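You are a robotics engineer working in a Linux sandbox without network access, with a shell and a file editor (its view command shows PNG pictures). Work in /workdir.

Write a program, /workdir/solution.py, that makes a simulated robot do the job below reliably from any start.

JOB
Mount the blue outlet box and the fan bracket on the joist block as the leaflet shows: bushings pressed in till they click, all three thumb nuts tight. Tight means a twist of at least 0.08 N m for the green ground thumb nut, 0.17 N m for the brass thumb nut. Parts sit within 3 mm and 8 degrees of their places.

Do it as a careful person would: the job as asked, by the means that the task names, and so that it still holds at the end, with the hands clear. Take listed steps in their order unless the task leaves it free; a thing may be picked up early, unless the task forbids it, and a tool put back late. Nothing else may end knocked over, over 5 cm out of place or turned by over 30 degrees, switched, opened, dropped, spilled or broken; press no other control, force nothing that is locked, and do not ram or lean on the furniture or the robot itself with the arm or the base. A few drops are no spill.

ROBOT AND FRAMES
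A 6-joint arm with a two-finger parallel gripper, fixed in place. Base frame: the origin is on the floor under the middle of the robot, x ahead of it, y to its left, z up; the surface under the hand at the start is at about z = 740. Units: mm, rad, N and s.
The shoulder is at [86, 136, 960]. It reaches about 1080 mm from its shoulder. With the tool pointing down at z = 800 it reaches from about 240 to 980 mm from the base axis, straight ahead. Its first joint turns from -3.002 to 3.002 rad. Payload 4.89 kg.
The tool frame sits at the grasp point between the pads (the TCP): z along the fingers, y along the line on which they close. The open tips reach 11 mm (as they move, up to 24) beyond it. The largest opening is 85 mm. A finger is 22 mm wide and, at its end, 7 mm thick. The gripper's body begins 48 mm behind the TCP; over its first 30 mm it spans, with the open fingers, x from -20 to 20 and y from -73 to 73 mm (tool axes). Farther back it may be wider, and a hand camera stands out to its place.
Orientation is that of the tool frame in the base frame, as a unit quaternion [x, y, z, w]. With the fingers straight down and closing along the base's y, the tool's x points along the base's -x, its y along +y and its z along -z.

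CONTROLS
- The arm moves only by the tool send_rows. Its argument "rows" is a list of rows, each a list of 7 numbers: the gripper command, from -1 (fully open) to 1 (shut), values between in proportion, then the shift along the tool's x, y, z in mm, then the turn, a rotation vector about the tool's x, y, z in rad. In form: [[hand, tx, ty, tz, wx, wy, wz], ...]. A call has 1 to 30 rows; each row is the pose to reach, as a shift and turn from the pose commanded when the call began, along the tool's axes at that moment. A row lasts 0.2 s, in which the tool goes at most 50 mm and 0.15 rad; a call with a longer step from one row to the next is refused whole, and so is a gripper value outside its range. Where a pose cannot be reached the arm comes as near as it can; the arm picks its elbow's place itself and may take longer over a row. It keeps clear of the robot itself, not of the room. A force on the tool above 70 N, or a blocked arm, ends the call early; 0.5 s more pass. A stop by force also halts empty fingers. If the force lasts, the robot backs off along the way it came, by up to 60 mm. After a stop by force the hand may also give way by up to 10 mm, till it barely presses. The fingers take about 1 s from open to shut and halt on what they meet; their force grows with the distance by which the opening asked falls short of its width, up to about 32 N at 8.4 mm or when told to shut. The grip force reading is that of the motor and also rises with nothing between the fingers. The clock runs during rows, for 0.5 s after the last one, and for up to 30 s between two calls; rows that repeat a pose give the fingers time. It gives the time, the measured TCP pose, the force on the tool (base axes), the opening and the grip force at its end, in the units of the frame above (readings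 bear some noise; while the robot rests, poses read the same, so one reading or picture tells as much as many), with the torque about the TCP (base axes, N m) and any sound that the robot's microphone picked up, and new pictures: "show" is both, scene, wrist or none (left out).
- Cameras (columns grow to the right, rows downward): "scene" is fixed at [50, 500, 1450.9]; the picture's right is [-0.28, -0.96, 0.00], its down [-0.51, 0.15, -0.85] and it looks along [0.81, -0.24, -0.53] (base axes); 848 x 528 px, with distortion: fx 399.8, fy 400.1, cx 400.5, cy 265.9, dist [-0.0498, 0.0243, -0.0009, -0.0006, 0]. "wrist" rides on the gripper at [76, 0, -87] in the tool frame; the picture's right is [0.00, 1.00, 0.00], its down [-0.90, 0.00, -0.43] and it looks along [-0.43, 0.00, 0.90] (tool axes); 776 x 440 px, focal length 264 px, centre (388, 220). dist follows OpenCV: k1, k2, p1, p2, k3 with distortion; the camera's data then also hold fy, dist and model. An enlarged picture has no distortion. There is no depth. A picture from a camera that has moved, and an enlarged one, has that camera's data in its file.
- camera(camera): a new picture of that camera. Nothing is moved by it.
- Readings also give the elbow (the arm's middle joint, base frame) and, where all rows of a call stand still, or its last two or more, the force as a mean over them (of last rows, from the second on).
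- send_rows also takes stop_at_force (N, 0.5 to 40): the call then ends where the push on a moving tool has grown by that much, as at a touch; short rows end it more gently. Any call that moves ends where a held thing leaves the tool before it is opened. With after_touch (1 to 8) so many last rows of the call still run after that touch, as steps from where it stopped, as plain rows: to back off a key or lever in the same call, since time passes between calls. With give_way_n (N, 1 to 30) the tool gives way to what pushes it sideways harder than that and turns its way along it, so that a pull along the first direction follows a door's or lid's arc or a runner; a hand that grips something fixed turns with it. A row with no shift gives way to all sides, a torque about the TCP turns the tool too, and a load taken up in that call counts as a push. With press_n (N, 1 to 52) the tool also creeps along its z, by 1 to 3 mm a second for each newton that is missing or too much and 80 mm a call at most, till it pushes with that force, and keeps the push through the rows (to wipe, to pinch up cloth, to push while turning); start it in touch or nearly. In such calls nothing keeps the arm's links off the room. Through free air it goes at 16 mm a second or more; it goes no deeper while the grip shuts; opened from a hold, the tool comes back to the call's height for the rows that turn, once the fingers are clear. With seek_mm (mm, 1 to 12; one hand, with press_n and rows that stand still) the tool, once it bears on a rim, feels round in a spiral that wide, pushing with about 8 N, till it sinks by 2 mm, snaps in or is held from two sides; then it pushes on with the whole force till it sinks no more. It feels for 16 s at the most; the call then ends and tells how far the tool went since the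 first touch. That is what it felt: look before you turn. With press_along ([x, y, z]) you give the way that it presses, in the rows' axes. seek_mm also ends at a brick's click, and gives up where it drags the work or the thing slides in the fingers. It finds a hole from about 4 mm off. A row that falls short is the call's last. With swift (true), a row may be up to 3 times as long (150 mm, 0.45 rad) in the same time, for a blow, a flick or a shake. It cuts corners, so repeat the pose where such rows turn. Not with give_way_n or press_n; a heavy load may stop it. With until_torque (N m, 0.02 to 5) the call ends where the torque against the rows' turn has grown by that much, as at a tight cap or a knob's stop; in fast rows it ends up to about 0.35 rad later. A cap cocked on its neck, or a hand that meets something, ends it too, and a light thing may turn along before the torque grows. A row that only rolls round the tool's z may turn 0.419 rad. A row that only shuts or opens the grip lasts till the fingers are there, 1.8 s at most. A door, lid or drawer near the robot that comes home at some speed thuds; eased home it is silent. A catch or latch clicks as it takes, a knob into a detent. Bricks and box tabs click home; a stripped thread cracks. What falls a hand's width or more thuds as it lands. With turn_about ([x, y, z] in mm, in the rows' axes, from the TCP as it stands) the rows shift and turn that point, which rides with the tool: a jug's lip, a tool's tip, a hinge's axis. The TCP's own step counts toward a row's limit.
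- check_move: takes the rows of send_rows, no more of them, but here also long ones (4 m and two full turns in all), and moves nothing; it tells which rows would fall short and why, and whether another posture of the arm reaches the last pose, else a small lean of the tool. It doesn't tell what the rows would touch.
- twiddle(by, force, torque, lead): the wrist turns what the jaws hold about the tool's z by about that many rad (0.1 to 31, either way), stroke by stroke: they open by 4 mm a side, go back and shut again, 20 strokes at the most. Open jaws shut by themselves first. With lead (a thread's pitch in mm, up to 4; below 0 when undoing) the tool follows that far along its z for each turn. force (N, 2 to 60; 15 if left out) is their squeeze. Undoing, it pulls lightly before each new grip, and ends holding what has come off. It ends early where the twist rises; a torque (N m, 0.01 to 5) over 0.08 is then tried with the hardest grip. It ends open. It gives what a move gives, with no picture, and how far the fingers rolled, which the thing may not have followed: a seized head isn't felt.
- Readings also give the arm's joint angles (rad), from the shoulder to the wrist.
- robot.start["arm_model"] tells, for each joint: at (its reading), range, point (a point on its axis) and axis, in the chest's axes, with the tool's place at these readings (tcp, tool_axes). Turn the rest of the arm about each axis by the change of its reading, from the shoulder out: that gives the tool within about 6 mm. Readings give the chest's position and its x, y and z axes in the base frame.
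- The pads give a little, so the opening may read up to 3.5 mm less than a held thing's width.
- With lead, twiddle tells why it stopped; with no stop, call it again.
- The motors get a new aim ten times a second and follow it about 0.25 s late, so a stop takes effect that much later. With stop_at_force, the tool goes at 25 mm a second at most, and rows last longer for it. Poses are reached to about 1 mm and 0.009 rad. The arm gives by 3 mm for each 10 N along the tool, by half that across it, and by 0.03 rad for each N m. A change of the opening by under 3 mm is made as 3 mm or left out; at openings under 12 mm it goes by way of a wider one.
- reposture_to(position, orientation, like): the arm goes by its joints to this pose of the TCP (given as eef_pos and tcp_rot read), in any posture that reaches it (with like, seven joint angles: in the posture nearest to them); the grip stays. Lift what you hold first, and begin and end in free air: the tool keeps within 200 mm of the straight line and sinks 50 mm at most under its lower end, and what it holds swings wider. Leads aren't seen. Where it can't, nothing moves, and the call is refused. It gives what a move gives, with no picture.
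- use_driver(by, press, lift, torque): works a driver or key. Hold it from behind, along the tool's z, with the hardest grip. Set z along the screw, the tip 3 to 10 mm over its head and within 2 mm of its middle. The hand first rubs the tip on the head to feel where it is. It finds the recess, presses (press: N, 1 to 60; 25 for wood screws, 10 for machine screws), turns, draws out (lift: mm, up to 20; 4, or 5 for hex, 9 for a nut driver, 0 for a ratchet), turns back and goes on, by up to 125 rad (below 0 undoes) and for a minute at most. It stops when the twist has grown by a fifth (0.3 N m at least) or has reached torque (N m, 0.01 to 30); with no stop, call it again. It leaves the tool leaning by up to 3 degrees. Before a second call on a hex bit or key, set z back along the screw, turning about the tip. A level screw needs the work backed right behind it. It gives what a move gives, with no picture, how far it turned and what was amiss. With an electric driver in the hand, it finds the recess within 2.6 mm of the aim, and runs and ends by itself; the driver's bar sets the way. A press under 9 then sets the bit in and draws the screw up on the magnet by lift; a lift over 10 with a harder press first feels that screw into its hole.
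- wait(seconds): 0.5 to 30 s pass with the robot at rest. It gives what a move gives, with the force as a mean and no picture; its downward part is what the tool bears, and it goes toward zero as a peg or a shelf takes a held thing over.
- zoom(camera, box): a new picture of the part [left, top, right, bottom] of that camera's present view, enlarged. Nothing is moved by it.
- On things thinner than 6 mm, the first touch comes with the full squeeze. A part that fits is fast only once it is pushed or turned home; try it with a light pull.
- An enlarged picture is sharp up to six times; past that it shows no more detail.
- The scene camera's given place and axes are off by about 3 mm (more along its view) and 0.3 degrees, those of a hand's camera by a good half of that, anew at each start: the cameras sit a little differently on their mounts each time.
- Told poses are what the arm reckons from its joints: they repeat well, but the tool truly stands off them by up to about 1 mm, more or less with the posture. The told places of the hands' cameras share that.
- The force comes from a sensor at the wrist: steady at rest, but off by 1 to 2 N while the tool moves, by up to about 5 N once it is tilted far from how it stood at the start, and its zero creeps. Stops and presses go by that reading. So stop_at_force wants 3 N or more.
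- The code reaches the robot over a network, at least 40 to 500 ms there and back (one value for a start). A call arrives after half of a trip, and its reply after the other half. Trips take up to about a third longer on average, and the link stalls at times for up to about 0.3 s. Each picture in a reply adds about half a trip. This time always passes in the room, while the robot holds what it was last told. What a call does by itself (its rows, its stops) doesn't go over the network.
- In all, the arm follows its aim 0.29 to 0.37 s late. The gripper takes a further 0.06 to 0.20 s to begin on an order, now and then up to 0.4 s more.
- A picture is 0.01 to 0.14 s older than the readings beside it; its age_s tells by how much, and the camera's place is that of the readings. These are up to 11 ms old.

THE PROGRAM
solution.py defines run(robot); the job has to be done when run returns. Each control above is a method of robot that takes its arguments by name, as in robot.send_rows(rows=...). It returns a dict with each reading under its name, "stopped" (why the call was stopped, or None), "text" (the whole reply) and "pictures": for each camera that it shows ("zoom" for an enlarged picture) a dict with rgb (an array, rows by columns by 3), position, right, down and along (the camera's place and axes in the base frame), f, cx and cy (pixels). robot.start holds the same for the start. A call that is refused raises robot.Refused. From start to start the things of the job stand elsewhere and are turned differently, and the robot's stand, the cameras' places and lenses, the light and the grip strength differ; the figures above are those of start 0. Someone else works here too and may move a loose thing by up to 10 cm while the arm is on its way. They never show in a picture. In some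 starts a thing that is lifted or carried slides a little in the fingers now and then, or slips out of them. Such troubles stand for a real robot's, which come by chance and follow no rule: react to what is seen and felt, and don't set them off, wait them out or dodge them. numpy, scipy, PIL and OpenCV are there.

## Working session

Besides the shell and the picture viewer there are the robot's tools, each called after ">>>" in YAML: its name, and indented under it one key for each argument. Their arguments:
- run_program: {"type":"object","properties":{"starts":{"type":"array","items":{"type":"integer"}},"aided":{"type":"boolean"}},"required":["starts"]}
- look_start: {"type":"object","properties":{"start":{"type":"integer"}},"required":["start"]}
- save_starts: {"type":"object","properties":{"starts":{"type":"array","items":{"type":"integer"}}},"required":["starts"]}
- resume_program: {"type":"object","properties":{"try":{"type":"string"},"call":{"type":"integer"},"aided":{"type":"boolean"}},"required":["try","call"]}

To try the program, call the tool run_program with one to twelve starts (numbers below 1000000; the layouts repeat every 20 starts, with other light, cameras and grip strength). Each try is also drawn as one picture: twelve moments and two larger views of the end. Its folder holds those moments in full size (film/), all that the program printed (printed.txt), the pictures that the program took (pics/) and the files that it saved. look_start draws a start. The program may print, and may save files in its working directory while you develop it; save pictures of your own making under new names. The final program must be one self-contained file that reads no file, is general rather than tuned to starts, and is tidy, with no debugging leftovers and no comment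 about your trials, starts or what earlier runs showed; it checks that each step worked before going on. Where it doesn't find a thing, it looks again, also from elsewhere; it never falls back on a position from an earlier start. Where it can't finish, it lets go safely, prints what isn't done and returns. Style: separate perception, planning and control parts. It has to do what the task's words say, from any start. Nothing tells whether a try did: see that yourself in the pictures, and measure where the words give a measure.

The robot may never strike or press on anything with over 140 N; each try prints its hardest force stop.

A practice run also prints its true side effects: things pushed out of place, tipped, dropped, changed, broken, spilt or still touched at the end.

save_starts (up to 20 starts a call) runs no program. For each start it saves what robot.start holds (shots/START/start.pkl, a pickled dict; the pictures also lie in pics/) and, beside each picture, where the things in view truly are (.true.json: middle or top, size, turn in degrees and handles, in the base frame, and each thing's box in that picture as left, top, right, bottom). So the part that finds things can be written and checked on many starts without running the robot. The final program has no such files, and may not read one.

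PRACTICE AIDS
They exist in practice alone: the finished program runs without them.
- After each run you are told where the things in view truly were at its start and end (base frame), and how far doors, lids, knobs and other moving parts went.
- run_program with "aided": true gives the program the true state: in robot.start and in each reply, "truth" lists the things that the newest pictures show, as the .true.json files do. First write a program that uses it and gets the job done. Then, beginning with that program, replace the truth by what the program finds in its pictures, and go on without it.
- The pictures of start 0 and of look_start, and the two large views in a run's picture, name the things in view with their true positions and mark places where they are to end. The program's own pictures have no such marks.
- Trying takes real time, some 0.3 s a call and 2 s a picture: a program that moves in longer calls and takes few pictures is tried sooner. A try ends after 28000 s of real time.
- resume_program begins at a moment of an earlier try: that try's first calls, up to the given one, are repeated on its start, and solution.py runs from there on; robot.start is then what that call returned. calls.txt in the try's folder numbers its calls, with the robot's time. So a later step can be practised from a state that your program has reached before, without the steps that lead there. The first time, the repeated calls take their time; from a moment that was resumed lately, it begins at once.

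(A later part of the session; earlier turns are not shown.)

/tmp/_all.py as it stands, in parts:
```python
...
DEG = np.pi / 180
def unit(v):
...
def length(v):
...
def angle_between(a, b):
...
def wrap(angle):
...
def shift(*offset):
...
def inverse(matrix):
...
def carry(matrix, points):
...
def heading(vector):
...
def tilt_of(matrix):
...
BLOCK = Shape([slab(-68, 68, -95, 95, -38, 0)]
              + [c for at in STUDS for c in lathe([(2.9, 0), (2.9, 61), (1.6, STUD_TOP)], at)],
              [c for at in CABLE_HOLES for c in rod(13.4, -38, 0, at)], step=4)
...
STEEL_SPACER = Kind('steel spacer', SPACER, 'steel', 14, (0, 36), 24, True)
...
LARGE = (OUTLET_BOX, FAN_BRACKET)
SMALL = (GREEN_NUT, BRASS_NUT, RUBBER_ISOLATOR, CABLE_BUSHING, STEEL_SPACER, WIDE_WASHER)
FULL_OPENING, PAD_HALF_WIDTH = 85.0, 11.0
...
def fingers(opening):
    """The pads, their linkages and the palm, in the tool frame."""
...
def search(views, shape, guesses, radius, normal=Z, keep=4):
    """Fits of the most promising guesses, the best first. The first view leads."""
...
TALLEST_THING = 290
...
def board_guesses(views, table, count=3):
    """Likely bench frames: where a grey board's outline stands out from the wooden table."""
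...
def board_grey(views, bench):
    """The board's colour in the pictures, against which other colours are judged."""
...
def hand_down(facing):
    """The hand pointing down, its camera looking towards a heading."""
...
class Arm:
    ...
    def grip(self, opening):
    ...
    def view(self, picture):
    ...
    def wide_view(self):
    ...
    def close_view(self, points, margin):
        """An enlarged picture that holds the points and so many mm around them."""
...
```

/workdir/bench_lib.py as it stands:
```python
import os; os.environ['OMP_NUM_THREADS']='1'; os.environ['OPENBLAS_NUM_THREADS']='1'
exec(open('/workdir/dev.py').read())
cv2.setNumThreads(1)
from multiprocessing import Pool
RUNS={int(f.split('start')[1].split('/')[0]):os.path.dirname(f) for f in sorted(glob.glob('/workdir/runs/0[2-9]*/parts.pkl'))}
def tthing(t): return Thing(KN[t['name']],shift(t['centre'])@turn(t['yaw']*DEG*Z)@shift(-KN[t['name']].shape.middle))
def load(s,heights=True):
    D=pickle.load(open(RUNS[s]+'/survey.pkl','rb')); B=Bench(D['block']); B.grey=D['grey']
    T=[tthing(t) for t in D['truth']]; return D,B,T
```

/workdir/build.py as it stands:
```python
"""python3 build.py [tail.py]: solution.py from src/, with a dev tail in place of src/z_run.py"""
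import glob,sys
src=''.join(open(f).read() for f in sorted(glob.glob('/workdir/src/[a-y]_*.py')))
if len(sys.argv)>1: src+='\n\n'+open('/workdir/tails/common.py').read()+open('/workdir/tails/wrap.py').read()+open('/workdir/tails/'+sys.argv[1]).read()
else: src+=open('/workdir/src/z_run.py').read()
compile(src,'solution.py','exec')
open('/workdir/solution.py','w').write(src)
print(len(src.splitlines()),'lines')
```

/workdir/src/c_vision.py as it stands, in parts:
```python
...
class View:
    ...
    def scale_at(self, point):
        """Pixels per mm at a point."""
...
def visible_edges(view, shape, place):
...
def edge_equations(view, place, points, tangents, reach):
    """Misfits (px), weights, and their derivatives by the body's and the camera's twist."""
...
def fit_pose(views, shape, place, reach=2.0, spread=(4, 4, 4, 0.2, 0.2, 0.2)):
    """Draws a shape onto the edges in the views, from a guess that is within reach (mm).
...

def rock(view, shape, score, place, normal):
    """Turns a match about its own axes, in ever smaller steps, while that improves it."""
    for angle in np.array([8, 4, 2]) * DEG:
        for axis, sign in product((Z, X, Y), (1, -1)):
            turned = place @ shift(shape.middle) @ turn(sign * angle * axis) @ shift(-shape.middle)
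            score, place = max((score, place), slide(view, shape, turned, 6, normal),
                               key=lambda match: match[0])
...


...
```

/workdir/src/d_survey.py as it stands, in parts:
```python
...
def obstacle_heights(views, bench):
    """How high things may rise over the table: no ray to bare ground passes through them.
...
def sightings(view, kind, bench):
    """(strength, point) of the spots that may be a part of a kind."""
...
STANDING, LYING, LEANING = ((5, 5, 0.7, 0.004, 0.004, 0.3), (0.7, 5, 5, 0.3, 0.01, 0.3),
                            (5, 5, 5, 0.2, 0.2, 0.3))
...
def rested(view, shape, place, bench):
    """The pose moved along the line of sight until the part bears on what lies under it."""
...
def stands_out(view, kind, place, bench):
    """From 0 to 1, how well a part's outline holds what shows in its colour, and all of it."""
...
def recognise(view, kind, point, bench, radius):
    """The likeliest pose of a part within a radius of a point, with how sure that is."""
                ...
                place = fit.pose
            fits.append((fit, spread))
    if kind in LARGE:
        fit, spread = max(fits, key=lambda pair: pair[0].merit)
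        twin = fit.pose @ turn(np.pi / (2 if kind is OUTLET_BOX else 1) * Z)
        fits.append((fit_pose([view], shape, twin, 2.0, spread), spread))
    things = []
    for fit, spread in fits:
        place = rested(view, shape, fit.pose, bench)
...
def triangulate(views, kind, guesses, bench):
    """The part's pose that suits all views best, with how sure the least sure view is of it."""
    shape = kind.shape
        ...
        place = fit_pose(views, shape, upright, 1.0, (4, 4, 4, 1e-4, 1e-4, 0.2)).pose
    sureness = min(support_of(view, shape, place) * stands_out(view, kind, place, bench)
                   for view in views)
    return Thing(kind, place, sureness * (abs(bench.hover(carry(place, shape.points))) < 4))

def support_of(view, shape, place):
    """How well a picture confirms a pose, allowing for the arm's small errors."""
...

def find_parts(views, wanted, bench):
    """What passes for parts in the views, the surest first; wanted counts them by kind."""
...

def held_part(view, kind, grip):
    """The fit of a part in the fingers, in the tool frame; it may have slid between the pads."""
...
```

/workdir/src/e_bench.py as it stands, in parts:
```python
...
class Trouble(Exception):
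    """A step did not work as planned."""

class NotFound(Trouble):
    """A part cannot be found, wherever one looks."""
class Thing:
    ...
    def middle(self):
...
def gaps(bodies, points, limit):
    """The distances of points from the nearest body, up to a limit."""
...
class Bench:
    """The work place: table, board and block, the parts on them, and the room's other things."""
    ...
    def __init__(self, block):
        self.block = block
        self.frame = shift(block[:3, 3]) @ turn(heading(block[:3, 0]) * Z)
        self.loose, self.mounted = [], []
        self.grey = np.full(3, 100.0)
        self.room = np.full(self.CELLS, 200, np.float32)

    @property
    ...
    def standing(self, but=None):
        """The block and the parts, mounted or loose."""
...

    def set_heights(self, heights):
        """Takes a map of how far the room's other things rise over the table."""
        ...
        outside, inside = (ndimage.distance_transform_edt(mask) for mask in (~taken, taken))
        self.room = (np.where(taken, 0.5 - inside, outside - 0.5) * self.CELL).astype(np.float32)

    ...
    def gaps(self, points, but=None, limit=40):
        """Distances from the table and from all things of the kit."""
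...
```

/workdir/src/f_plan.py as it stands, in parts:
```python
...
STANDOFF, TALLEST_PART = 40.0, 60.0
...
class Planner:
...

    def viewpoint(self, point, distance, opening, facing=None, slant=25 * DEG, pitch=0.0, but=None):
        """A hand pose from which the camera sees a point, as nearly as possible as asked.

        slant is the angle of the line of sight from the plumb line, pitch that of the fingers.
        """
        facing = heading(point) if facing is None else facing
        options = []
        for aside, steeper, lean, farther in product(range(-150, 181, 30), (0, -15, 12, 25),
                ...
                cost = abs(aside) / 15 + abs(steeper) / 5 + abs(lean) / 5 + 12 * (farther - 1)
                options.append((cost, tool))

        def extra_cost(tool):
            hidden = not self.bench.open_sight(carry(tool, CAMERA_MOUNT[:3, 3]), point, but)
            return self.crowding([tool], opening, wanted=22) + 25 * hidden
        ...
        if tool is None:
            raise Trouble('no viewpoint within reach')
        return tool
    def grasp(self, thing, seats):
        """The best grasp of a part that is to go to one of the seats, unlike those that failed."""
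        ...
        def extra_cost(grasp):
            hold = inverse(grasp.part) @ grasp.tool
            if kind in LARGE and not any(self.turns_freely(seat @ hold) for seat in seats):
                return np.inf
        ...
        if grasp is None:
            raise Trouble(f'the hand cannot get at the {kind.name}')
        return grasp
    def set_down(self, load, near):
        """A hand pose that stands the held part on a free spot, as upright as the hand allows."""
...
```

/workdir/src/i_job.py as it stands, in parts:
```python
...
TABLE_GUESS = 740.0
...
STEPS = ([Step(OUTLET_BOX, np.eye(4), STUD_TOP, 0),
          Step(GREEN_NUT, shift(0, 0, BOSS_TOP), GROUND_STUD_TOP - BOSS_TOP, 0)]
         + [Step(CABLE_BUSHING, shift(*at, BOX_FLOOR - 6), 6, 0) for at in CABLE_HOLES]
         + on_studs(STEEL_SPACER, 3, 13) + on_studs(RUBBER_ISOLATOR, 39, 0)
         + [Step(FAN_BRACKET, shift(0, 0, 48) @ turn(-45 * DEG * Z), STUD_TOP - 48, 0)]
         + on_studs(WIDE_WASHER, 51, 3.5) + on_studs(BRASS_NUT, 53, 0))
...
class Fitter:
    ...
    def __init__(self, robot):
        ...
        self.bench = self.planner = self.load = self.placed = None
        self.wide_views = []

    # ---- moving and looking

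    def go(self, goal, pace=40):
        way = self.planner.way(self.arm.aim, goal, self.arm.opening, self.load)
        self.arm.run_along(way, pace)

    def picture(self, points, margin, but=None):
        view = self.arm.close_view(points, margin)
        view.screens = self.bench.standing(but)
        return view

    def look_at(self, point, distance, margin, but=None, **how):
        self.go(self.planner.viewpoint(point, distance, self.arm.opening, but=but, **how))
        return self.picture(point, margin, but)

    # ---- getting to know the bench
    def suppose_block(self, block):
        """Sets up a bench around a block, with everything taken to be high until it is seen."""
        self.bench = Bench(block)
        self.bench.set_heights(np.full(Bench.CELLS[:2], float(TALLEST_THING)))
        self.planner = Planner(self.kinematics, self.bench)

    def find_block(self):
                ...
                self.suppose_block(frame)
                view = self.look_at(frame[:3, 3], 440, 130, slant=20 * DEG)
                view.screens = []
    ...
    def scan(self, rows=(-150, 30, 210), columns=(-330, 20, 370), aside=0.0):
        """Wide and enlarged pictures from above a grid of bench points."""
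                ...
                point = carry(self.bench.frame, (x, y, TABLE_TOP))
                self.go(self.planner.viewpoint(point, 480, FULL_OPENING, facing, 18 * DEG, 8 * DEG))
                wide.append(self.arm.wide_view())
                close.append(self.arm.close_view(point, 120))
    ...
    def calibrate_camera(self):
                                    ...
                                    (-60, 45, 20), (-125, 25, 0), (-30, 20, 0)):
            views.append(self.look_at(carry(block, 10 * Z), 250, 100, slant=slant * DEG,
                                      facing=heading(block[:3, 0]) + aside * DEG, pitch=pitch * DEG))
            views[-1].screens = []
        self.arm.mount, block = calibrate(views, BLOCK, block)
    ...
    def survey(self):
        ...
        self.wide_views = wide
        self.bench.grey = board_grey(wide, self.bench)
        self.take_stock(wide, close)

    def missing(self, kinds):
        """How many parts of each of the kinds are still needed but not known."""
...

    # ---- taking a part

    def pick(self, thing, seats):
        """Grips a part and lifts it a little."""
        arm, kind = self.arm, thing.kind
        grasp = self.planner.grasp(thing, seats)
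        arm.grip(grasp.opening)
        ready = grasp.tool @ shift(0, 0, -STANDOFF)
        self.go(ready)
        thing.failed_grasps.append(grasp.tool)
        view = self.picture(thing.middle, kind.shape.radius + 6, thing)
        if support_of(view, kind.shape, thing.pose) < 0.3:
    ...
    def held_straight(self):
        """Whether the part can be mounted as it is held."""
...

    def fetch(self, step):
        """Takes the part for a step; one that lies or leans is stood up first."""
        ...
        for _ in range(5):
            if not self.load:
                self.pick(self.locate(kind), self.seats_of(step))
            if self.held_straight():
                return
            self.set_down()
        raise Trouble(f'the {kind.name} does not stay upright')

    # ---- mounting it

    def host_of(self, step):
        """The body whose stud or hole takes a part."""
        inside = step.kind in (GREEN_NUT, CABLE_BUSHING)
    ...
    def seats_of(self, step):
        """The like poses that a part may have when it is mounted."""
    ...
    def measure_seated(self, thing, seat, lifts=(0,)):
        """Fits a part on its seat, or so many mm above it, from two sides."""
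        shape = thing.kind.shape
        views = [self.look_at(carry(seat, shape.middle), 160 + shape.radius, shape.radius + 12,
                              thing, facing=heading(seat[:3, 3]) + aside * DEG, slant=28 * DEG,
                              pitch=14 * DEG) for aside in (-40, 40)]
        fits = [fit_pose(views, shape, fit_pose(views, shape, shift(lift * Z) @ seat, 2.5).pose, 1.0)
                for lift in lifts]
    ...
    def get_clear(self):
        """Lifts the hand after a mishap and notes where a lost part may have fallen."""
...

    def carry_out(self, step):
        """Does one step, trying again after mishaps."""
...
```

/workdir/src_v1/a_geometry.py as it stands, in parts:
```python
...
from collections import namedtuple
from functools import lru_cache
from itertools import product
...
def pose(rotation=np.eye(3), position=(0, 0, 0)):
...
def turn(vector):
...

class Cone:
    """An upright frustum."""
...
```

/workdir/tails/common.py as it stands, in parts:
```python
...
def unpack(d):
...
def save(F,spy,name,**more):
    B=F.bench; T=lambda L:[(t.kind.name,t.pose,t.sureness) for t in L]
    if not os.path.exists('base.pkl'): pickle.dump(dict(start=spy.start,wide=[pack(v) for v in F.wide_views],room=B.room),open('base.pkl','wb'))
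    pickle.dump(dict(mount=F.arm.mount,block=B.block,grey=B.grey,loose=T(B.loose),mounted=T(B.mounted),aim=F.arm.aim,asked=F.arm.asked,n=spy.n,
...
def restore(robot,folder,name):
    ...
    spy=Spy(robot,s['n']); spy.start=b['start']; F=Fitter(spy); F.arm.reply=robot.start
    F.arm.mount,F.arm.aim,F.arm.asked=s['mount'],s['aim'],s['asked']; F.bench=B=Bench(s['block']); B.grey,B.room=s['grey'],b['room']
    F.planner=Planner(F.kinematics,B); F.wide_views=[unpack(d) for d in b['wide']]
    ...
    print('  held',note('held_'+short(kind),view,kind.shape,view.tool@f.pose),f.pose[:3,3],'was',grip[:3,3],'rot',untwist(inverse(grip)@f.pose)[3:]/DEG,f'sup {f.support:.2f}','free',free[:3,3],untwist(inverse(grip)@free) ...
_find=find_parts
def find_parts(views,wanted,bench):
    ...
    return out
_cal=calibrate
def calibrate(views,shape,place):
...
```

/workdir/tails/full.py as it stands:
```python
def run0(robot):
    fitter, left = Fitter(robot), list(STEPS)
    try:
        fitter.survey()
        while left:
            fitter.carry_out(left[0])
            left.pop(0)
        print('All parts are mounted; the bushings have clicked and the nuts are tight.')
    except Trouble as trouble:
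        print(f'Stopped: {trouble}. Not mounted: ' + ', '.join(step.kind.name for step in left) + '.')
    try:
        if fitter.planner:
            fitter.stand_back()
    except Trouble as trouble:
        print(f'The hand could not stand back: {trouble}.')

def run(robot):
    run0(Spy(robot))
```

View /tmp/m.png

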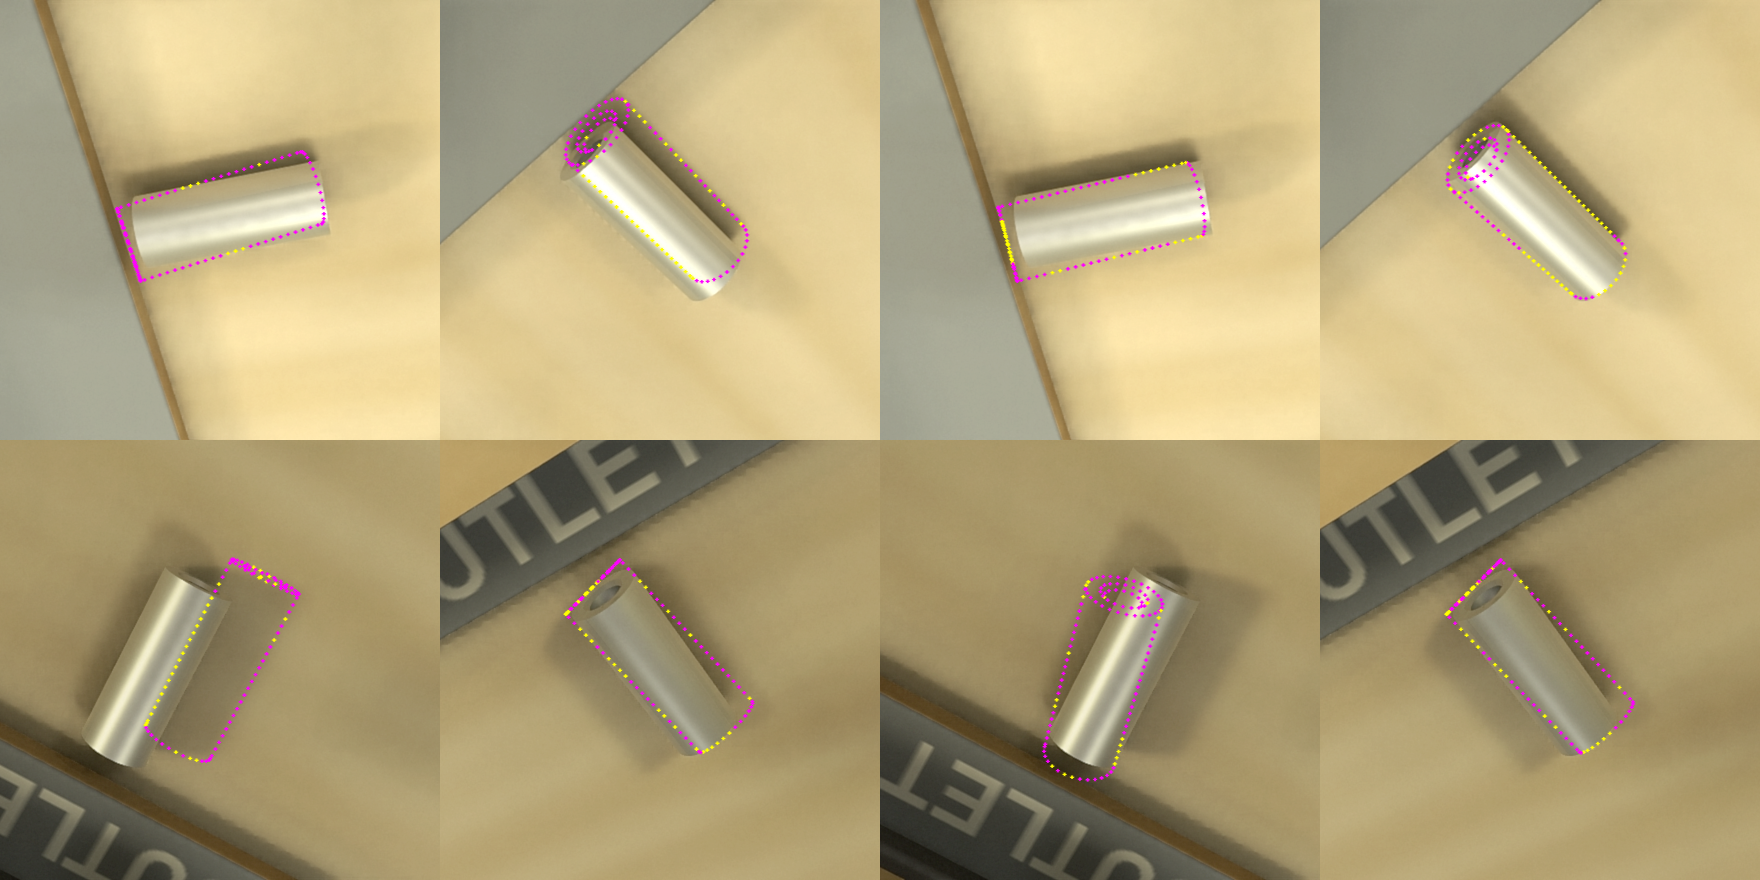

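```bash
cd /workdir && python3 - <<'E'
s=open('src/c_vision.py').read()
s=s.replace('''def rock(view''','''def nudge(view, shape, place, radius):
    """A lying part's pose, shifted over the ground to where most of its edges show sharply."""
    points, tangents = visible_edges(view, shape, place)
    along = unit(place[:3, 2] * (1, 1, 0))
    steps = np.arange(-radius, radius + 0.1, 1.5)
    offsets = np.array([a * along + b * np.cross(Z, along) for a in steps for b in steps])
    reach = max(2.5, view.scale_at(place[:3, 3]))
    scores = [np.minimum(2 * edge_equations(view, shift(offset) @ place, points, tangents, reach)[1],
                         1).sum() if len(points) else 0 for offset in offsets]
    return shift(offsets[np.argmax(scores)]) @ place


def rock(view''')
open('src/c_vision.py','w').write(s)
s=open('src/d_survey.py').read()
s=s.replace('''            fits.append((fit, spread))
    if kind in LARGE:
''','''            fits.append((fit, spread))
    if kind is STEEL_SPACER:
        fit, _ = max((pair for pair in fits if pair[1] is LYING), key=lambda pair: pair[0].merit)
        place = nudge(view, shape, fit.pose, 13.5)
        fits.append((fit_pose([view], shape, rested(view, shape, place, bench), 1.0, LYING), LYING))
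    elif kind in LARGE:
''')
open('src/d_survey.py','w').write(s)
E
time python3 t24.py; time python3 b_inspect.py spacer
```

```text
[ 0.18 -0.31  0.04] 89.72170382115183 0.9121978190957685 [1.28 0.21 0.  ]
[ 0.13 -0.64 -0.  ] 89.85879718357855 0.8298435505607485 [ 0.18 -0.31  0.04]
[ 0.51 -0.18 -0.32] 89.96124709401359 0.7583580928945547 [-1.41 -2.53  0.  ]
[ 0.06 -0.34 -0.32] 89.94354300371432 0.45653759036514074 [ 0.51 -0.18 -0.32]
69 4 (4, 5) spac tilt 90 90 err [ 0.3 -0.3 -0.2] sure 0.48
spac 44 sure [0.48 0.78 0.84] err [0.71 0.95]
real	0m3.545s
user	0m3.362s
sys	0m0.180s

real	0m31.035s
user	0m59.633s
sys	0m0.905s
```

View /tmp/m.png

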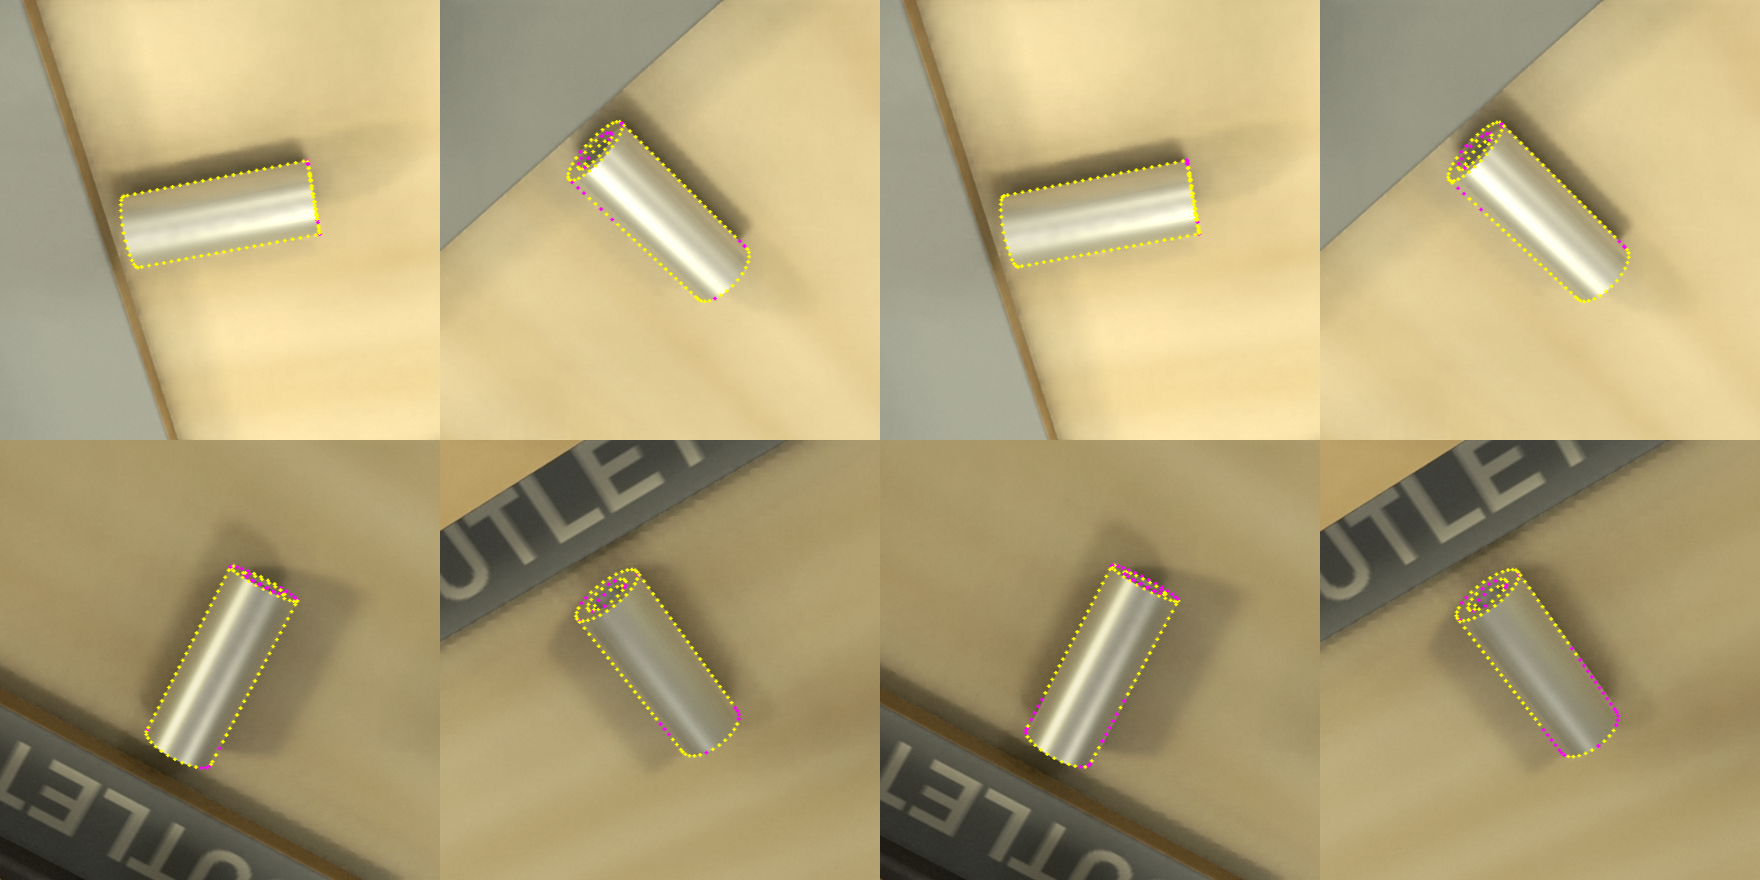

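```bash
cd /workdir && python3 - <<'E'
s=open('src/d_survey.py').read()
s=s.replace('''    sureness = min(support_of(view, shape, place) * stands_out(view, kind, place, bench)
                   for view in views)
''','''    sureness = (min(support_of(view, shape, place) for view in views)
                * np.mean([stands_out(view, kind, place, bench) for view in views]))
''').replace('''that suits all views best, with how sure the least sure view is of it.''','''that suits all views best, with how sure that is.''')
open('src/d_survey.py','w').write(s)
E
time python3 b_survey.py
```

```text
60 23+21s | false brac0.44 bush0.35 wash0.34
61 19+13s | false bush0.36 bush0.32 wash0.30
62 25+24s boxT0=0.59/6 spacT0=0.85/7 | false isol0.52[ 675 -707] wash0.32
63 8+12s | false bush0.47 isol0.44 wash0.35 brass0.34 bush0.33 wash0.32
64 7+22s spacT90=0.58/1 | false green0.47 spac0.35 wash0.33
65 16+15s bushT0=0.77/6 | false wash0.38 isol0.36 brass0.30
66 15+21s bushT90=0.58/0 | false bush0.36 wash0.31
67 18+28s | false bush0.46 bush0.40 wash0.33 bush0.32
68 16+24s | false spac0.42 wash0.32 wash0.30
69 10+26s | false bush0.53[ 924 -321] wash0.35 isol0.34 wash0.32
70 13+13s | false bush0.35 wash0.34
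72 25+22s bracT13=0.55/1 | false wash0.31
73 20+13s | false brac0.33 wash0.41 bush0.41 wash0.32
74 29+15s boxT0=0.64/5 bracT0=0.58/10 | false bush0.45 wash0.35 wash0.31
75 20+25s bracT5=0.54/2 bushT90=0.53/3 | false wash0.31
76 28+21s MISS:spac[461  49 767]T0 MISS:wash[ 578 -470  759]T0 spacT0=0.82/6 | false wash0.75[460  44] bush0.34
77 25+34s boxT0=0.58/6 bracT11=0.45/1 bushT90=0.46/1 | false bush0.30
78 12+26s spacT0=0.60/0 | false wash0.35
79 15+15s | false isol0.53[ 750 -476]
real	6m13.738s
user	12m2.344s
sys	0m5.100s
```

```bash
cd /workdir && time python3 b_inspect.py
```

```text
62 9 (2, 3) bush tilt 37 37 err [-0.2  0.3  0.6] sure 0.40
66 10 (0, 1) bush tilt 90 90 err [0.2 0.5 0.2] sure 0.52
66 10 (2, 3) bush tilt 90 92 err [0.4 0.2 0.6] sure 0.48
66 10 (4, 5) bush tilt 90 90 err [-0.   0.5  0.5] sure 0.53
75 7 (0, 1) brac tilt 5 5 err [-0.9 -0.2 -0.2] sure 0.50
75 9 (2, 3) bush tilt 90 91 err [-0.3 -0.4 -0.2] sure 0.47
75 9 (4, 5) bush tilt 90 89 err [-0.6 -0.5 -0.5] sure 0.50
77 7 (0, 1) brac tilt 11 11 err [ 0.1 -0.4  0.5] sure 0.47
77 11 (0, 1) bush tilt 90 91 err [ 0.9  0.1 -0.2] sure 0.53
77 11 (2, 3) bush tilt 90 91 err [ 1.2 -0.  -0. ] sure 0.52
box 19 sure [0.75 0.79 0.82] err [0.53 1.09]
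brac 19 sure [0.47 0.54 0.64] err [0.63 1.4 ]
brass 38 sure [0.7  0.71 0.74] err [1.05 1.39]
bush 46 sure [0.4  0.52 0.69] err [0.75 1.31]
green 21 sure [0.61 0.67 0.85] err [0.77 0.99]
isol 50 sure [0.69 0.82 0.92] err [0.79 1.39]
spac 44 sure [0.61 0.78 0.85] err [0.71 0.95]
wash 38 sure [0.74 0.85 0.87] err [0.61 1.25]
real	4m27.906s
user	8m25.504s
sys	0m6.232s
```

```bash
cd /workdir; grep -h "inspect" runs/01[5-9]*/printed.txt runs/02*/printed.txt | awk '{for(i=1;i<=NF;i++) if($i=="sure") print $(i+1)}' | sort -n | head -60 | tr '\n' ' '
```

```text
0.00 0.00 0.00 0.00 0.00 0.00 0.00 0.00 0.00 0.00 0.00 0.00 0.00 0.00 0.01 0.01 0.01 0.02 0.02 0.02 0.02 0.04 0.07 0.08 0.09 0.09 0.11 0.11 0.11 0.12 0.13 0.15 0.15 0.15 0.16 0.17 0.17 0.18 0.19 0.19 0.19 0.21 0.21 0.22 0.22 0.22 0.23 0.25 0.27 0.27 0.28 0.28 0.28 0.29 0.30 0.30 0.30 0.31 0.31 0.31 
```

```bash
cd /workdir && python3 - <<'E'
s=open('src/d_survey.py').read()
a=s.index('def find_parts'); b=s.index('def held_part')
s=s[:a]+'''def candidates(views, kind, bench):
    """Yields what may be a part of a kind in the views; the doubtful ones come last."""
    for view in views:
        view.screens = bench.standing()
    seen = [(*sighting, view) for view in views for sighting in sightings(view, kind, bench)]
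    tried, doubtful, size = [], [], kind.shape.radius
    for _, point, view in sorted(seen, key=lambda sighting: -sighting[0]):
        if len(tried) >= (8 if kind in LARGE else 36):
            break
        if sum(length(point - old) < size for old in tried) < 3 and bench.may_hold(kind, point):
            tried.append(point)
            thing = recognise(view, kind, point, bench, 0.3 * size + 6)
            if thing.sureness > 0.55:
                yield thing
            elif thing.sureness > 0.25:
                doubtful.append(thing)
    yield from sorted(doubtful, key=lambda thing: -thing.sureness)[:6]


'''+s[b:]
open('src/d_survey.py','w').write(s)

s=open('src/e_bench.py').read()
s=s.replace('''        self.loose, self.mounted = [], []
''','''        self.loose, self.mounted, self.mistaken = [], [], []
''')
s=s.replace('''    def set_heights(self''','''    def may_hold(self, kind, point, but=None):
        """Whether a spot is neither a known part's nor one that has twice passed for this kind."""
        size = kind.shape.radius
        return (all(length(point - thing.middle) > 0.7 * min(size, thing.kind.shape.radius)
                    for thing in self.loose + self.mounted if thing is not but)
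                and sum(length(point - thing.middle) < 0.5 * size
                        for thing in self.mistaken if thing.kind is kind) < 2)

    def forget(self, thing):
        self.loose.remove(thing)
        self.mistaken.append(thing)

    def set_heights(self''')
open('src/e_bench.py','w').write(s)

s=open('src/f_plan.py').read()
s=s.replace('''    def viewpoint(self, point, distance, opening, facing=None, slant=25 * DEG, pitch=0.0, but=None):
        """A hand pose from which the camera sees a point, as nearly as possible as asked.

        slant is the angle of the line of sight from the plumb line, pitch that of the fingers.
        """
        facing = heading(point) if facing is None else facing
''','''    def viewpoint(self, point, distance, opening, facing, slant, pitch, but=None, unlike=()):
        """A hand pose from which the camera sees a point, as nearly as possible as asked.

        slant is the angle of the line of sight from the plumb line, pitch that of the fingers;
        unlike are views that this one should differ from.
        """
''')
s=s.replace('''                options.append((cost, tool))

        def extra_cost(tool):
            hidden''','''                cost += sum(max(0, 22 - angle_between(eye - point, view.eye - point) / DEG)
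                            for view in unlike)
                options.append((cost, tool))

        def extra_cost(tool):
            hidden''')
s=s.replace('''            if kind in LARGE and not any(''','''            if kind in LARGE and seats and not any(''')
open('src/f_plan.py','w').write(s)

s=open('src/i_job.py').read()
s=s.replace('''    def look_at(self, point, distance, margin, but=None, **how):
        self.go(self.planner.viewpoint(point, distance, self.arm.opening, but=but, **how))
        return self.picture(point, margin, but)
''','''    def look_at(self, point, distance, margin, aside, slant, pitch, but=None, unlike=()):
        """A picture of a point; the angles are in degrees, aside counting from straight out."""
        self.go(self.planner.viewpoint(point, distance, self.arm.opening, heading(point) + aside * DEG,
                                       slant * DEG, pitch * DEG, but, unlike))
        return self.picture(point, margin, but)
''')
s=s.replace("view = self.look_at(frame[:3, 3], 440, 130, slant=20 * DEG)","view = self.look_at(frame[:3, 3], 440, 130, 0, 20, 0)")
s=s.replace('''            views.append(self.look_at(carry(block, 10 * Z), 250, 100, slant=slant * DEG,
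                                      facing=heading(block[:3, 0]) + aside * DEG, pitch=pitch * DEG))
''','''            views.append(self.look_at(carry(block, 10 * Z), 250, 100, aside, slant, pitch))
''')
s=s.replace('''                self.go(self.planner.viewpoint(point, 480, FULL_OPENING, facing, 18 * DEG, 8 * DEG))
                wide.append''','''                try:
                    goal = self.planner.viewpoint(point, 480, FULL_OPENING, facing, 18 * DEG, 8 * DEG)
                except Trouble:
                    continue
                self.go(goal)
                wide.append''')
a=s.index('    def missing('); b=s.index('    # ---- taking a part')
s=s[:a]+'''    def misses(self, kind):
        """Whether a part of a kind is still needed but not known."""
        known = [thing.kind for thing in self.bench.loose + self.bench.mounted]
        return known.count(kind) < sum(step.kind is kind for step in STEPS)

    def take_stock(self, wide, close):
        """Adds the needed parts that the views show, each after a closer look."""
        bench = self.bench
        for kind in filter(self.misses, LARGE + SMALL):
            for thing in candidates(wide if kind in LARGE else close, kind, bench):
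                if bench.may_hold(kind, thing.middle):
                    bench.loose.append(thing)
                    if not self.inspect(thing):
                        bench.forget(thing)
                if not self.misses(kind):
                    break
            if kind in LARGE:
                bench.set_heights(obstacle_heights(self.wide_views, bench))
        bench.set_heights(obstacle_heights(self.wide_views, bench))

    def inspect(self, thing):
        """Measures a loose part from two sides; False if it is not where it was thought to be."""
        kind, size = thing.kind, thing.kind.shape.radius
        for sides, slant in (((-30, 30), 30), ((-75, 75), 22), ((0, 120), 36)):
            views, guesses = [], []
            for aside in sides:
                try:
                    views.append(self.look_at(thing.middle, 160 + size, size + 22, aside, slant, 14,
                                              thing, views))
                except OutOfReach:
                    return False
                seen = recognise(views[-1], kind, thing.middle, self.bench, 16)
                guesses.append(seen)
                if seen.sureness > 0.5:
                    thing.pose = seen.pose
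            seen = triangulate(views, kind, [guess.pose for guess in guesses], self.bench)
            if seen.sureness > 0.42:
                thing.pose, thing.sureness = seen.pose, seen.sureness
                return self.bench.may_hold(kind, thing.middle, thing)
            if max(guess.sureness for guess in guesses + [seen]) < 0.3:
                break
        return False

    def look_for(self, thing):
        """Forgets a part that is not where it was, and looks for it around that place."""
        self.bench.forget(thing)
        x, y, _ = carry(inverse(self.bench.frame), thing.middle)
        for aside in np.array([0, 80, -50]) * DEG:
            if self.misses(thing.kind):
                self.take_stock(*self.scan([x], [y], aside))

    def locate(self, kind):
        """A loose part of a kind, freshly measured. Sweeps the bench anew if none is known."""
        sweeps = [dict(rows=(-220, -60, 120), columns=(-450, -150, 150, 450), aside=aside * DEG)
                  for aside in (0, 50, -50)]
        for _ in range(10):
            known = [thing for thing in self.bench.loose if thing.kind is kind]
            if known:
                if self.inspect(known[-1]):
                    return known[-1]
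                self.look_for(known[-1])
            elif sweeps:
                self.take_stock(*self.scan(**sweeps.pop()))
        raise NotFound(f'the {kind.name} is nowhere to be seen')

'''+s[b:]
s=s.replace("                except Trouble:\n                    continue","                except OutOfReach:\n                    continue")
s=s.replace('''        shape = thing.kind.shape
        views = [self.look_at(carry(seat, shape.middle), 160 + shape.radius, shape.radius + 12,
                              thing, facing=heading(seat[:3, 3]) + aside * DEG, slant=28 * DEG,
                              pitch=14 * DEG) for aside in (-40, 40)]
''','''        shape, views = thing.kind.shape, []
        for aside in (-40, 40):
            views.append(self.look_at(carry(seat, shape.middle), 160 + shape.radius,
                                      shape.radius + 12, aside, 28, 14, thing, views))
''')
s=s.replace('''        grasp = self.planner.grasp(thing, seats)
        arm.grip(grasp.opening)
        ready = grasp.tool @ shift(0, 0, -STANDOFF)
        self.go(ready)
        thing.failed_grasps.append(grasp.tool)
''','''        grasp = self.planner.grasp(thing, seats)
        thing.failed_grasps.append(grasp.tool)
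        arm.grip(grasp.opening)
        ready = grasp.tool @ shift(0, 0, -STANDOFF)
        self.go(ready)
''')
s=s.replace('''            if not self.load:
                self.pick(self.locate(kind), self.seats_of(step))
            if self.held_straight():
                return
            self.set_down()
''','''            if not self.load:
                thing = self.locate(kind)
                try:
                    self.pick(thing, self.seats_of(step))
                except OutOfReach:
                    self.make_room(thing)
                    continue
            if self.load.thing.kind is kind and self.held_straight():
                return
            self.set_down()
''')
s=s.replace('''    def fetch(self, step):''','''    def make_room(self, thing):
        """Sets aside the loose part that lies nearest to one that the hand cannot get at."""
        others = {gaps([other.body], thing.middle[None], 200)[0]: other
                  for other in self.bench.loose if other is not thing}
        if not others or min(others) > 90 or not self.inspect(others[min(others)]):
            raise Trouble(f'the hand cannot get at the {thing.kind.name}')
        self.pick(others[min(others)], [])
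        self.set_down()

    def fetch(self, step):''')
open('src/i_job.py','w').write(s)

s=open('src/e_bench.py').read()
s=s.replace('''class NotFound(Trouble):''','''class OutOfReach(Trouble):
    """The hand cannot get to where it is needed."""


class NotFound(Trouble):''')
open('src/e_bench.py','w').write(s)
s=open('src/f_plan.py').read()
s=s.replace("raise Trouble('no viewpoint within reach')","raise OutOfReach('no viewpoint is within reach')").replace("raise Trouble(f'the hand cannot get at the {kind.name}')","raise OutOfReach(f'the hand cannot get at the {kind.name}')")
open('src/f_plan.py','w').write(s)

s=open('tails/wrap.py').read()
a=s.index('_find=find_parts'); b=s.index('_cal=calibrate')
s=s[:a]+'''_cands=candidates
def candidates(views,kind,bench):
    for t in _cands(views,kind,bench):
        print('  cand',t.kind.name,t.middle.round(),f'T{tilt_of(t.pose)/DEG:.0f} {t.sureness:.2f}'); yield t
'''+s[b:]
open('tails/wrap.py','w').write(s)
E
grep -n "look_at\|viewpoint(\|missing(\|find_parts" src/*.py tails/*.py; python3 build.py full.py
```

```text
src/f_plan.py:111:    def viewpoint(self, point, distance, opening, facing, slant, pitch, but=None, unlike=()):
src/i_job.py:55:    def look_at(self, point, distance, margin, aside, slant, pitch, but=None, unlike=()):
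src/i_job.py:57:        self.go(self.planner.viewpoint(point, distance, self.arm.opening, heading(point) + aside * DEG,
src/i_job.py:75:                view = self.look_at(frame[:3, 3], 440, 130, 0, 20, 0)
src/i_job.py:95:                    goal = self.planner.viewpoint(point, 480, FULL_OPENING, facing, 18 * DEG, 8 * DEG)
src/i_job.py:108:            views.append(self.look_at(carry(block, 10 * Z), 250, 100, aside, slant, pitch))
src/i_job.py:154:                    views.append(self.look_at(thing.middle, 160 + size, size + 22, aside, slant, 14,
src/i_job.py:389:            views.append(self.look_at(carry(seat, shape.middle), 160 + shape.radius,
tails/collect.py:37:            try: views.append((pack(F.look_at(aim,160+size,size+22,thing,**how)),things_of(spy.last)))
tails/common.py:61:_find=find_parts
tails/common.py:62:def find_parts(views,wanted,bench):
tails/common.py:72:    look=F.look_at; views=[]
tails/common.py:73:    F.look_at=lambda *a,**k:(views.append(look(*a,**k)),views[-1])[1]
tails/common.py:75:    finally: del F.look_at
2155 linesTraceback (most recent call last):
  File "<stdin>", line 220, in <module>
ValueError: substring not found
```

```bash
cd /workdir && python3 - <<'E'
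s=open('tails/common.py').read()
a=s.index('_find=find_parts'); b=s.index('_cal=calibrate')
s=s[:a]+'''_cands=candidates
def candidates(views,kind,bench):
    for t in _cands(views,kind,bench):
        print('  cand',t.kind.name,t.middle.round(),f'T{tilt_of(t.pose)/DEG:.0f} {t.sureness:.2f}'); yield t
'''+s[b:]
s=s.replace("room=B.room)","room=B.room,heights=B.heights)").replace("B.grey,B.room=s['grey'],b['room']","B.grey,B.room,B.heights=s['grey'],b['room'],b.get('heights')")
open('tails/common.py','w').write(s)

s=open('src/e_bench.py').read()
s=s.replace('''        self.room = np.full(self.CELLS, 200, np.float32)
''','''        self.set_heights(np.full(self.CELLS[:2], float(TALLEST_THING)))
''')
s=s.replace('''        self.room = (np.where(taken''','''        self.heights = heights
        self.room = (np.where(taken''')
open('src/e_bench.py','w').write(s)

s=open('src/i_job.py').read()
s=s.replace('''        self.bench.set_heights(np.full(Bench.CELLS[:2], float(TALLEST_THING)))
''','')
s=s.replace('''            if kind in LARGE:
                bench.set_heights(obstacle_heights(self.wide_views, bench))
        bench.set_heights(obstacle_heights(self.wide_views, bench))
''','''            bench.set_heights(np.minimum(bench.heights, obstacle_heights(self.wide_views, bench)))
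''')
s=s.replace('''        self.bench.grey = board_grey(wide, self.bench)
''','''        self.bench.grey = board_grey(wide, self.bench)
        self.bench.set_heights(obstacle_heights(wide, self.bench))
''')
open('src/i_job.py','w').write(s)
E
sed -n 60,135p src/i_job.py; python3 - <<'E'
exec(open('/workdir/bench_lib.py').read())
D,B,T=load(60); W=[unpack(d) for d in D['wide']]; t=time.time(); h=obstacle_heights(W,B); print(time.time()-t); B.set_heights(h); print(time.time()-t)
E
```

```text
    # ---- getting to know the bench

    def suppose_block(self, block):
        """Sets up a bench around a block, with everything taken to be high until it is seen."""
        self.bench = Bench(block)
        self.planner = Planner(self.kinematics, self.bench)

    def find_block(self):
        arm = self.arm
        views = [arm.view(arm.lens)]
        for aside in np.array([0, -45, 45, -90, 90, 0]) * DEG:
            for frame in board_guesses(views, TABLE_GUESS, 2):
                self.suppose_block(frame)
                view = self.look_at(frame[:3, 3], 440, 130, 0, 20, 0)
                view.screens = []
                guesses = [frame @ turn(angle * DEG * Z) for angle in (-6, 0, 6)]
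                fit = search([view], BLOCK, guesses, 30, keep=2)[0]
                if fit.support > 0.5 and tilt_of(fit.pose) < 3 * DEG:
                    self.suppose_block(shift(fit.pose[:3, 3]) @ turn(heading(fit.pose[:3, 0]) * Z))
                    return
            self.go(turn(aside * Z) @ shift(480, 0, TABLE_GUESS + 400) @ hand_down(0))
            views.append(arm.wide_view())
        raise Trouble('the joist block is nowhere to be seen')

    def scan(self, rows=(-150, 30, 210), columns=(-330, 20, 370), aside=0.0):
        """Wide and enlarged pictures from above a grid of bench points."""
        wide, close = [], []
        facing = heading(self.bench.frame[:3, 0]) + aside
        self.arm.grip(FULL_OPENING)
        for number, x in enumerate(rows):
            for y in columns[::-1 if number % 2 else 1]:
                point = carry(self.bench.frame, (x, y, TABLE_TOP))
                try:
                    goal = self.planner.viewpoint(point, 480, FULL_OPENING, facing, 18 * DEG, 8 * DEG)
                except OutOfReach:
                    continue
                self.go(goal)
                wide.append(self.arm.wide_view())
                close.append(self.arm.close_view(point, 120))
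        return wide, close

    def calibrate_camera(self):
        """Finds the camera's true place on the hand and the block's exact pose."""
        block, views = self.bench.block, []
        for aside, slant, pitch in ((0, 40, 20), (60, 25, 0), (125, 25, 0), (0, 0, -20),
                                    (-60, 45, 20), (-125, 25, 0), (-30, 20, 0)):
            views.append(self.look_at(carry(block, 10 * Z), 250, 100, aside, slant, pitch))
            views[-1].screens = []
        self.arm.mount, block = calibrate(views, BLOCK, block)
        if np.median([support_of(view, BLOCK, block) for view in views]) < 0.5:
            raise Trouble('the joist block cannot be measured')
        self.suppose_block(block)
        return views

    def survey(self):
        self.find_block()
        wide, close = self.scan()
        self.bench.set_heights(obstacle_heights(wide, self.bench))
        self.calibrate_camera()
        for view in wide + close:
            view.pose = view.tool @ self.arm.mount
        self.wide_views = wide
        self.bench.grey = board_grey(wide, self.bench)
        self.bench.set_heights(obstacle_heights(wide, self.bench))
        self.take_stock(wide, close)

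    def misses(self, kind):
        """Whether a part of a kind is still needed but not known."""
        known = [thing.kind for thing in self.bench.loose + self.bench.mounted]
        return known.count(kind) < sum(step.kind is kind for step in STEPS)

    def take_stock(self, wide, close):
        """Adds the needed parts that the views show, each after a closer look."""
        bench = self.bench
        for kind in filter(self.misses, LARGE + SMALL):
1.3112964630126953
1.7638027667999268
```

```bash
cd /workdir && python3 - <<'E'
s=open('src/i_job.py').read()
s=s.replace('''        arm = self.arm
        views = [arm.view(arm.lens)]
        for aside in np.array([0, -45, 45, -90, 90, 0]) * DEG:
            for frame in board_guesses(views, TABLE_GUESS, 2):
                self.suppose_block(frame)
                view = self.look_at(frame[:3, 3], 440, 130, 0, 20, 0)
                view.screens = []
                guesses = [frame @ turn(angle * DEG * Z) for angle in (-6, 0, 6)]
                fit = search([view], BLOCK, guesses, 30, keep=2)[0]
                if fit.support > 0.5 and tilt_of(fit.pose) < 3 * DEG:
                    self.suppose_block(shift(fit.pose[:3, 3]) @ turn(heading(fit.pose[:3, 0]) * Z))
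                    return
            self.go(turn(aside * Z) @ shift(480, 0, TABLE_GUESS + 400) @ hand_down(0))
            views.append(arm.wide_view())
''','''        views = []
        for aside in np.array([0, -45, 45, -90, 90, 0]) * DEG:
            views.append(self.arm.wide_view())
            for frame in board_guesses(views, TABLE_GUESS, 2):
                self.suppose_block(frame)
                with suppress(OutOfReach):
                    view = self.look_at(frame[:3, 3], 440, 130, 0, 20, 0)
                    view.screens = []
                    guesses = [frame @ turn(angle * DEG * Z) for angle in (-6, 0, 6)]
                    block, support, _ = search([view], BLOCK, guesses, 30, keep=2)[0]
                    if support > 0.5 and tilt_of(block) < 3 * DEG:
                        return self.suppose_block(levelled(block))
            self.go(turn(aside * Z) @ shift(480, 0, TABLE_GUESS + 400) @ hand_down(0))
''')
s=s.replace('''                try:
                    goal = self.planner.viewpoint(point, 480, FULL_OPENING, facing, 18 * DEG, 8 * DEG)
                except OutOfReach:
                    continue
                self.go(goal)
                wide.append(self.arm.wide_view())
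                close.append(self.arm.close_view(point, 120))
''','''                with suppress(OutOfReach):
                    self.go(self.planner.viewpoint(point, 480, FULL_OPENING, facing, 18 * DEG, 8 * DEG))
                    wide.append(self.arm.wide_view())
                    close.append(self.arm.close_view(point, 120))
''')
s=s.replace('''        self.suppose_block(block)
        return views
''','''        self.suppose_block(block)
''')
s=s.replace('''    def carry_out(self, step):''','''    def get_ready(self):
        """Surveys the bench, starting anew after a mishap."""
        for _ in range(3):
            try:
                return self.survey()
            except Trouble as trouble:
                print(f'Looking again: {trouble}.')
                self.get_clear()
        raise Trouble('the bench could not be surveyed')

    def carry_out(self, step):''')
open('src/i_job.py','w').write(s)
s=open('src/a_geometry.py').read()
s=s.replace("from functools import","from contextlib import suppress\nfrom functools import")
s=s.replace('''class Cone:''','''def levelled(matrix):
    return shift(matrix[:3, 3]) @ turn(heading(matrix[:3, 0]) * Z)


class Cone:''')
open('src/a_geometry.py','w').write(s)
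s=open('src/e_bench.py').read()
s=s.replace('''        self.block = block
        self.frame = shift(block[:3, 3]) @ turn(heading(block[:3, 0]) * Z)
''','''        self.block, self.frame = block, levelled(block)
''')
open('src/e_bench.py','w').write(s)
for f in ('src/z_run.py','tails/full.py'):
    s=open(f).read().replace('fitter.survey()','fitter.get_ready()'); open(f,'w').write(s)
s=open('rep.py').read().replace('Trying|','Trying|Looking|'); open('rep.py','w').write(s)
E
python3 build.py full.py
```

```text
2162 lines
```

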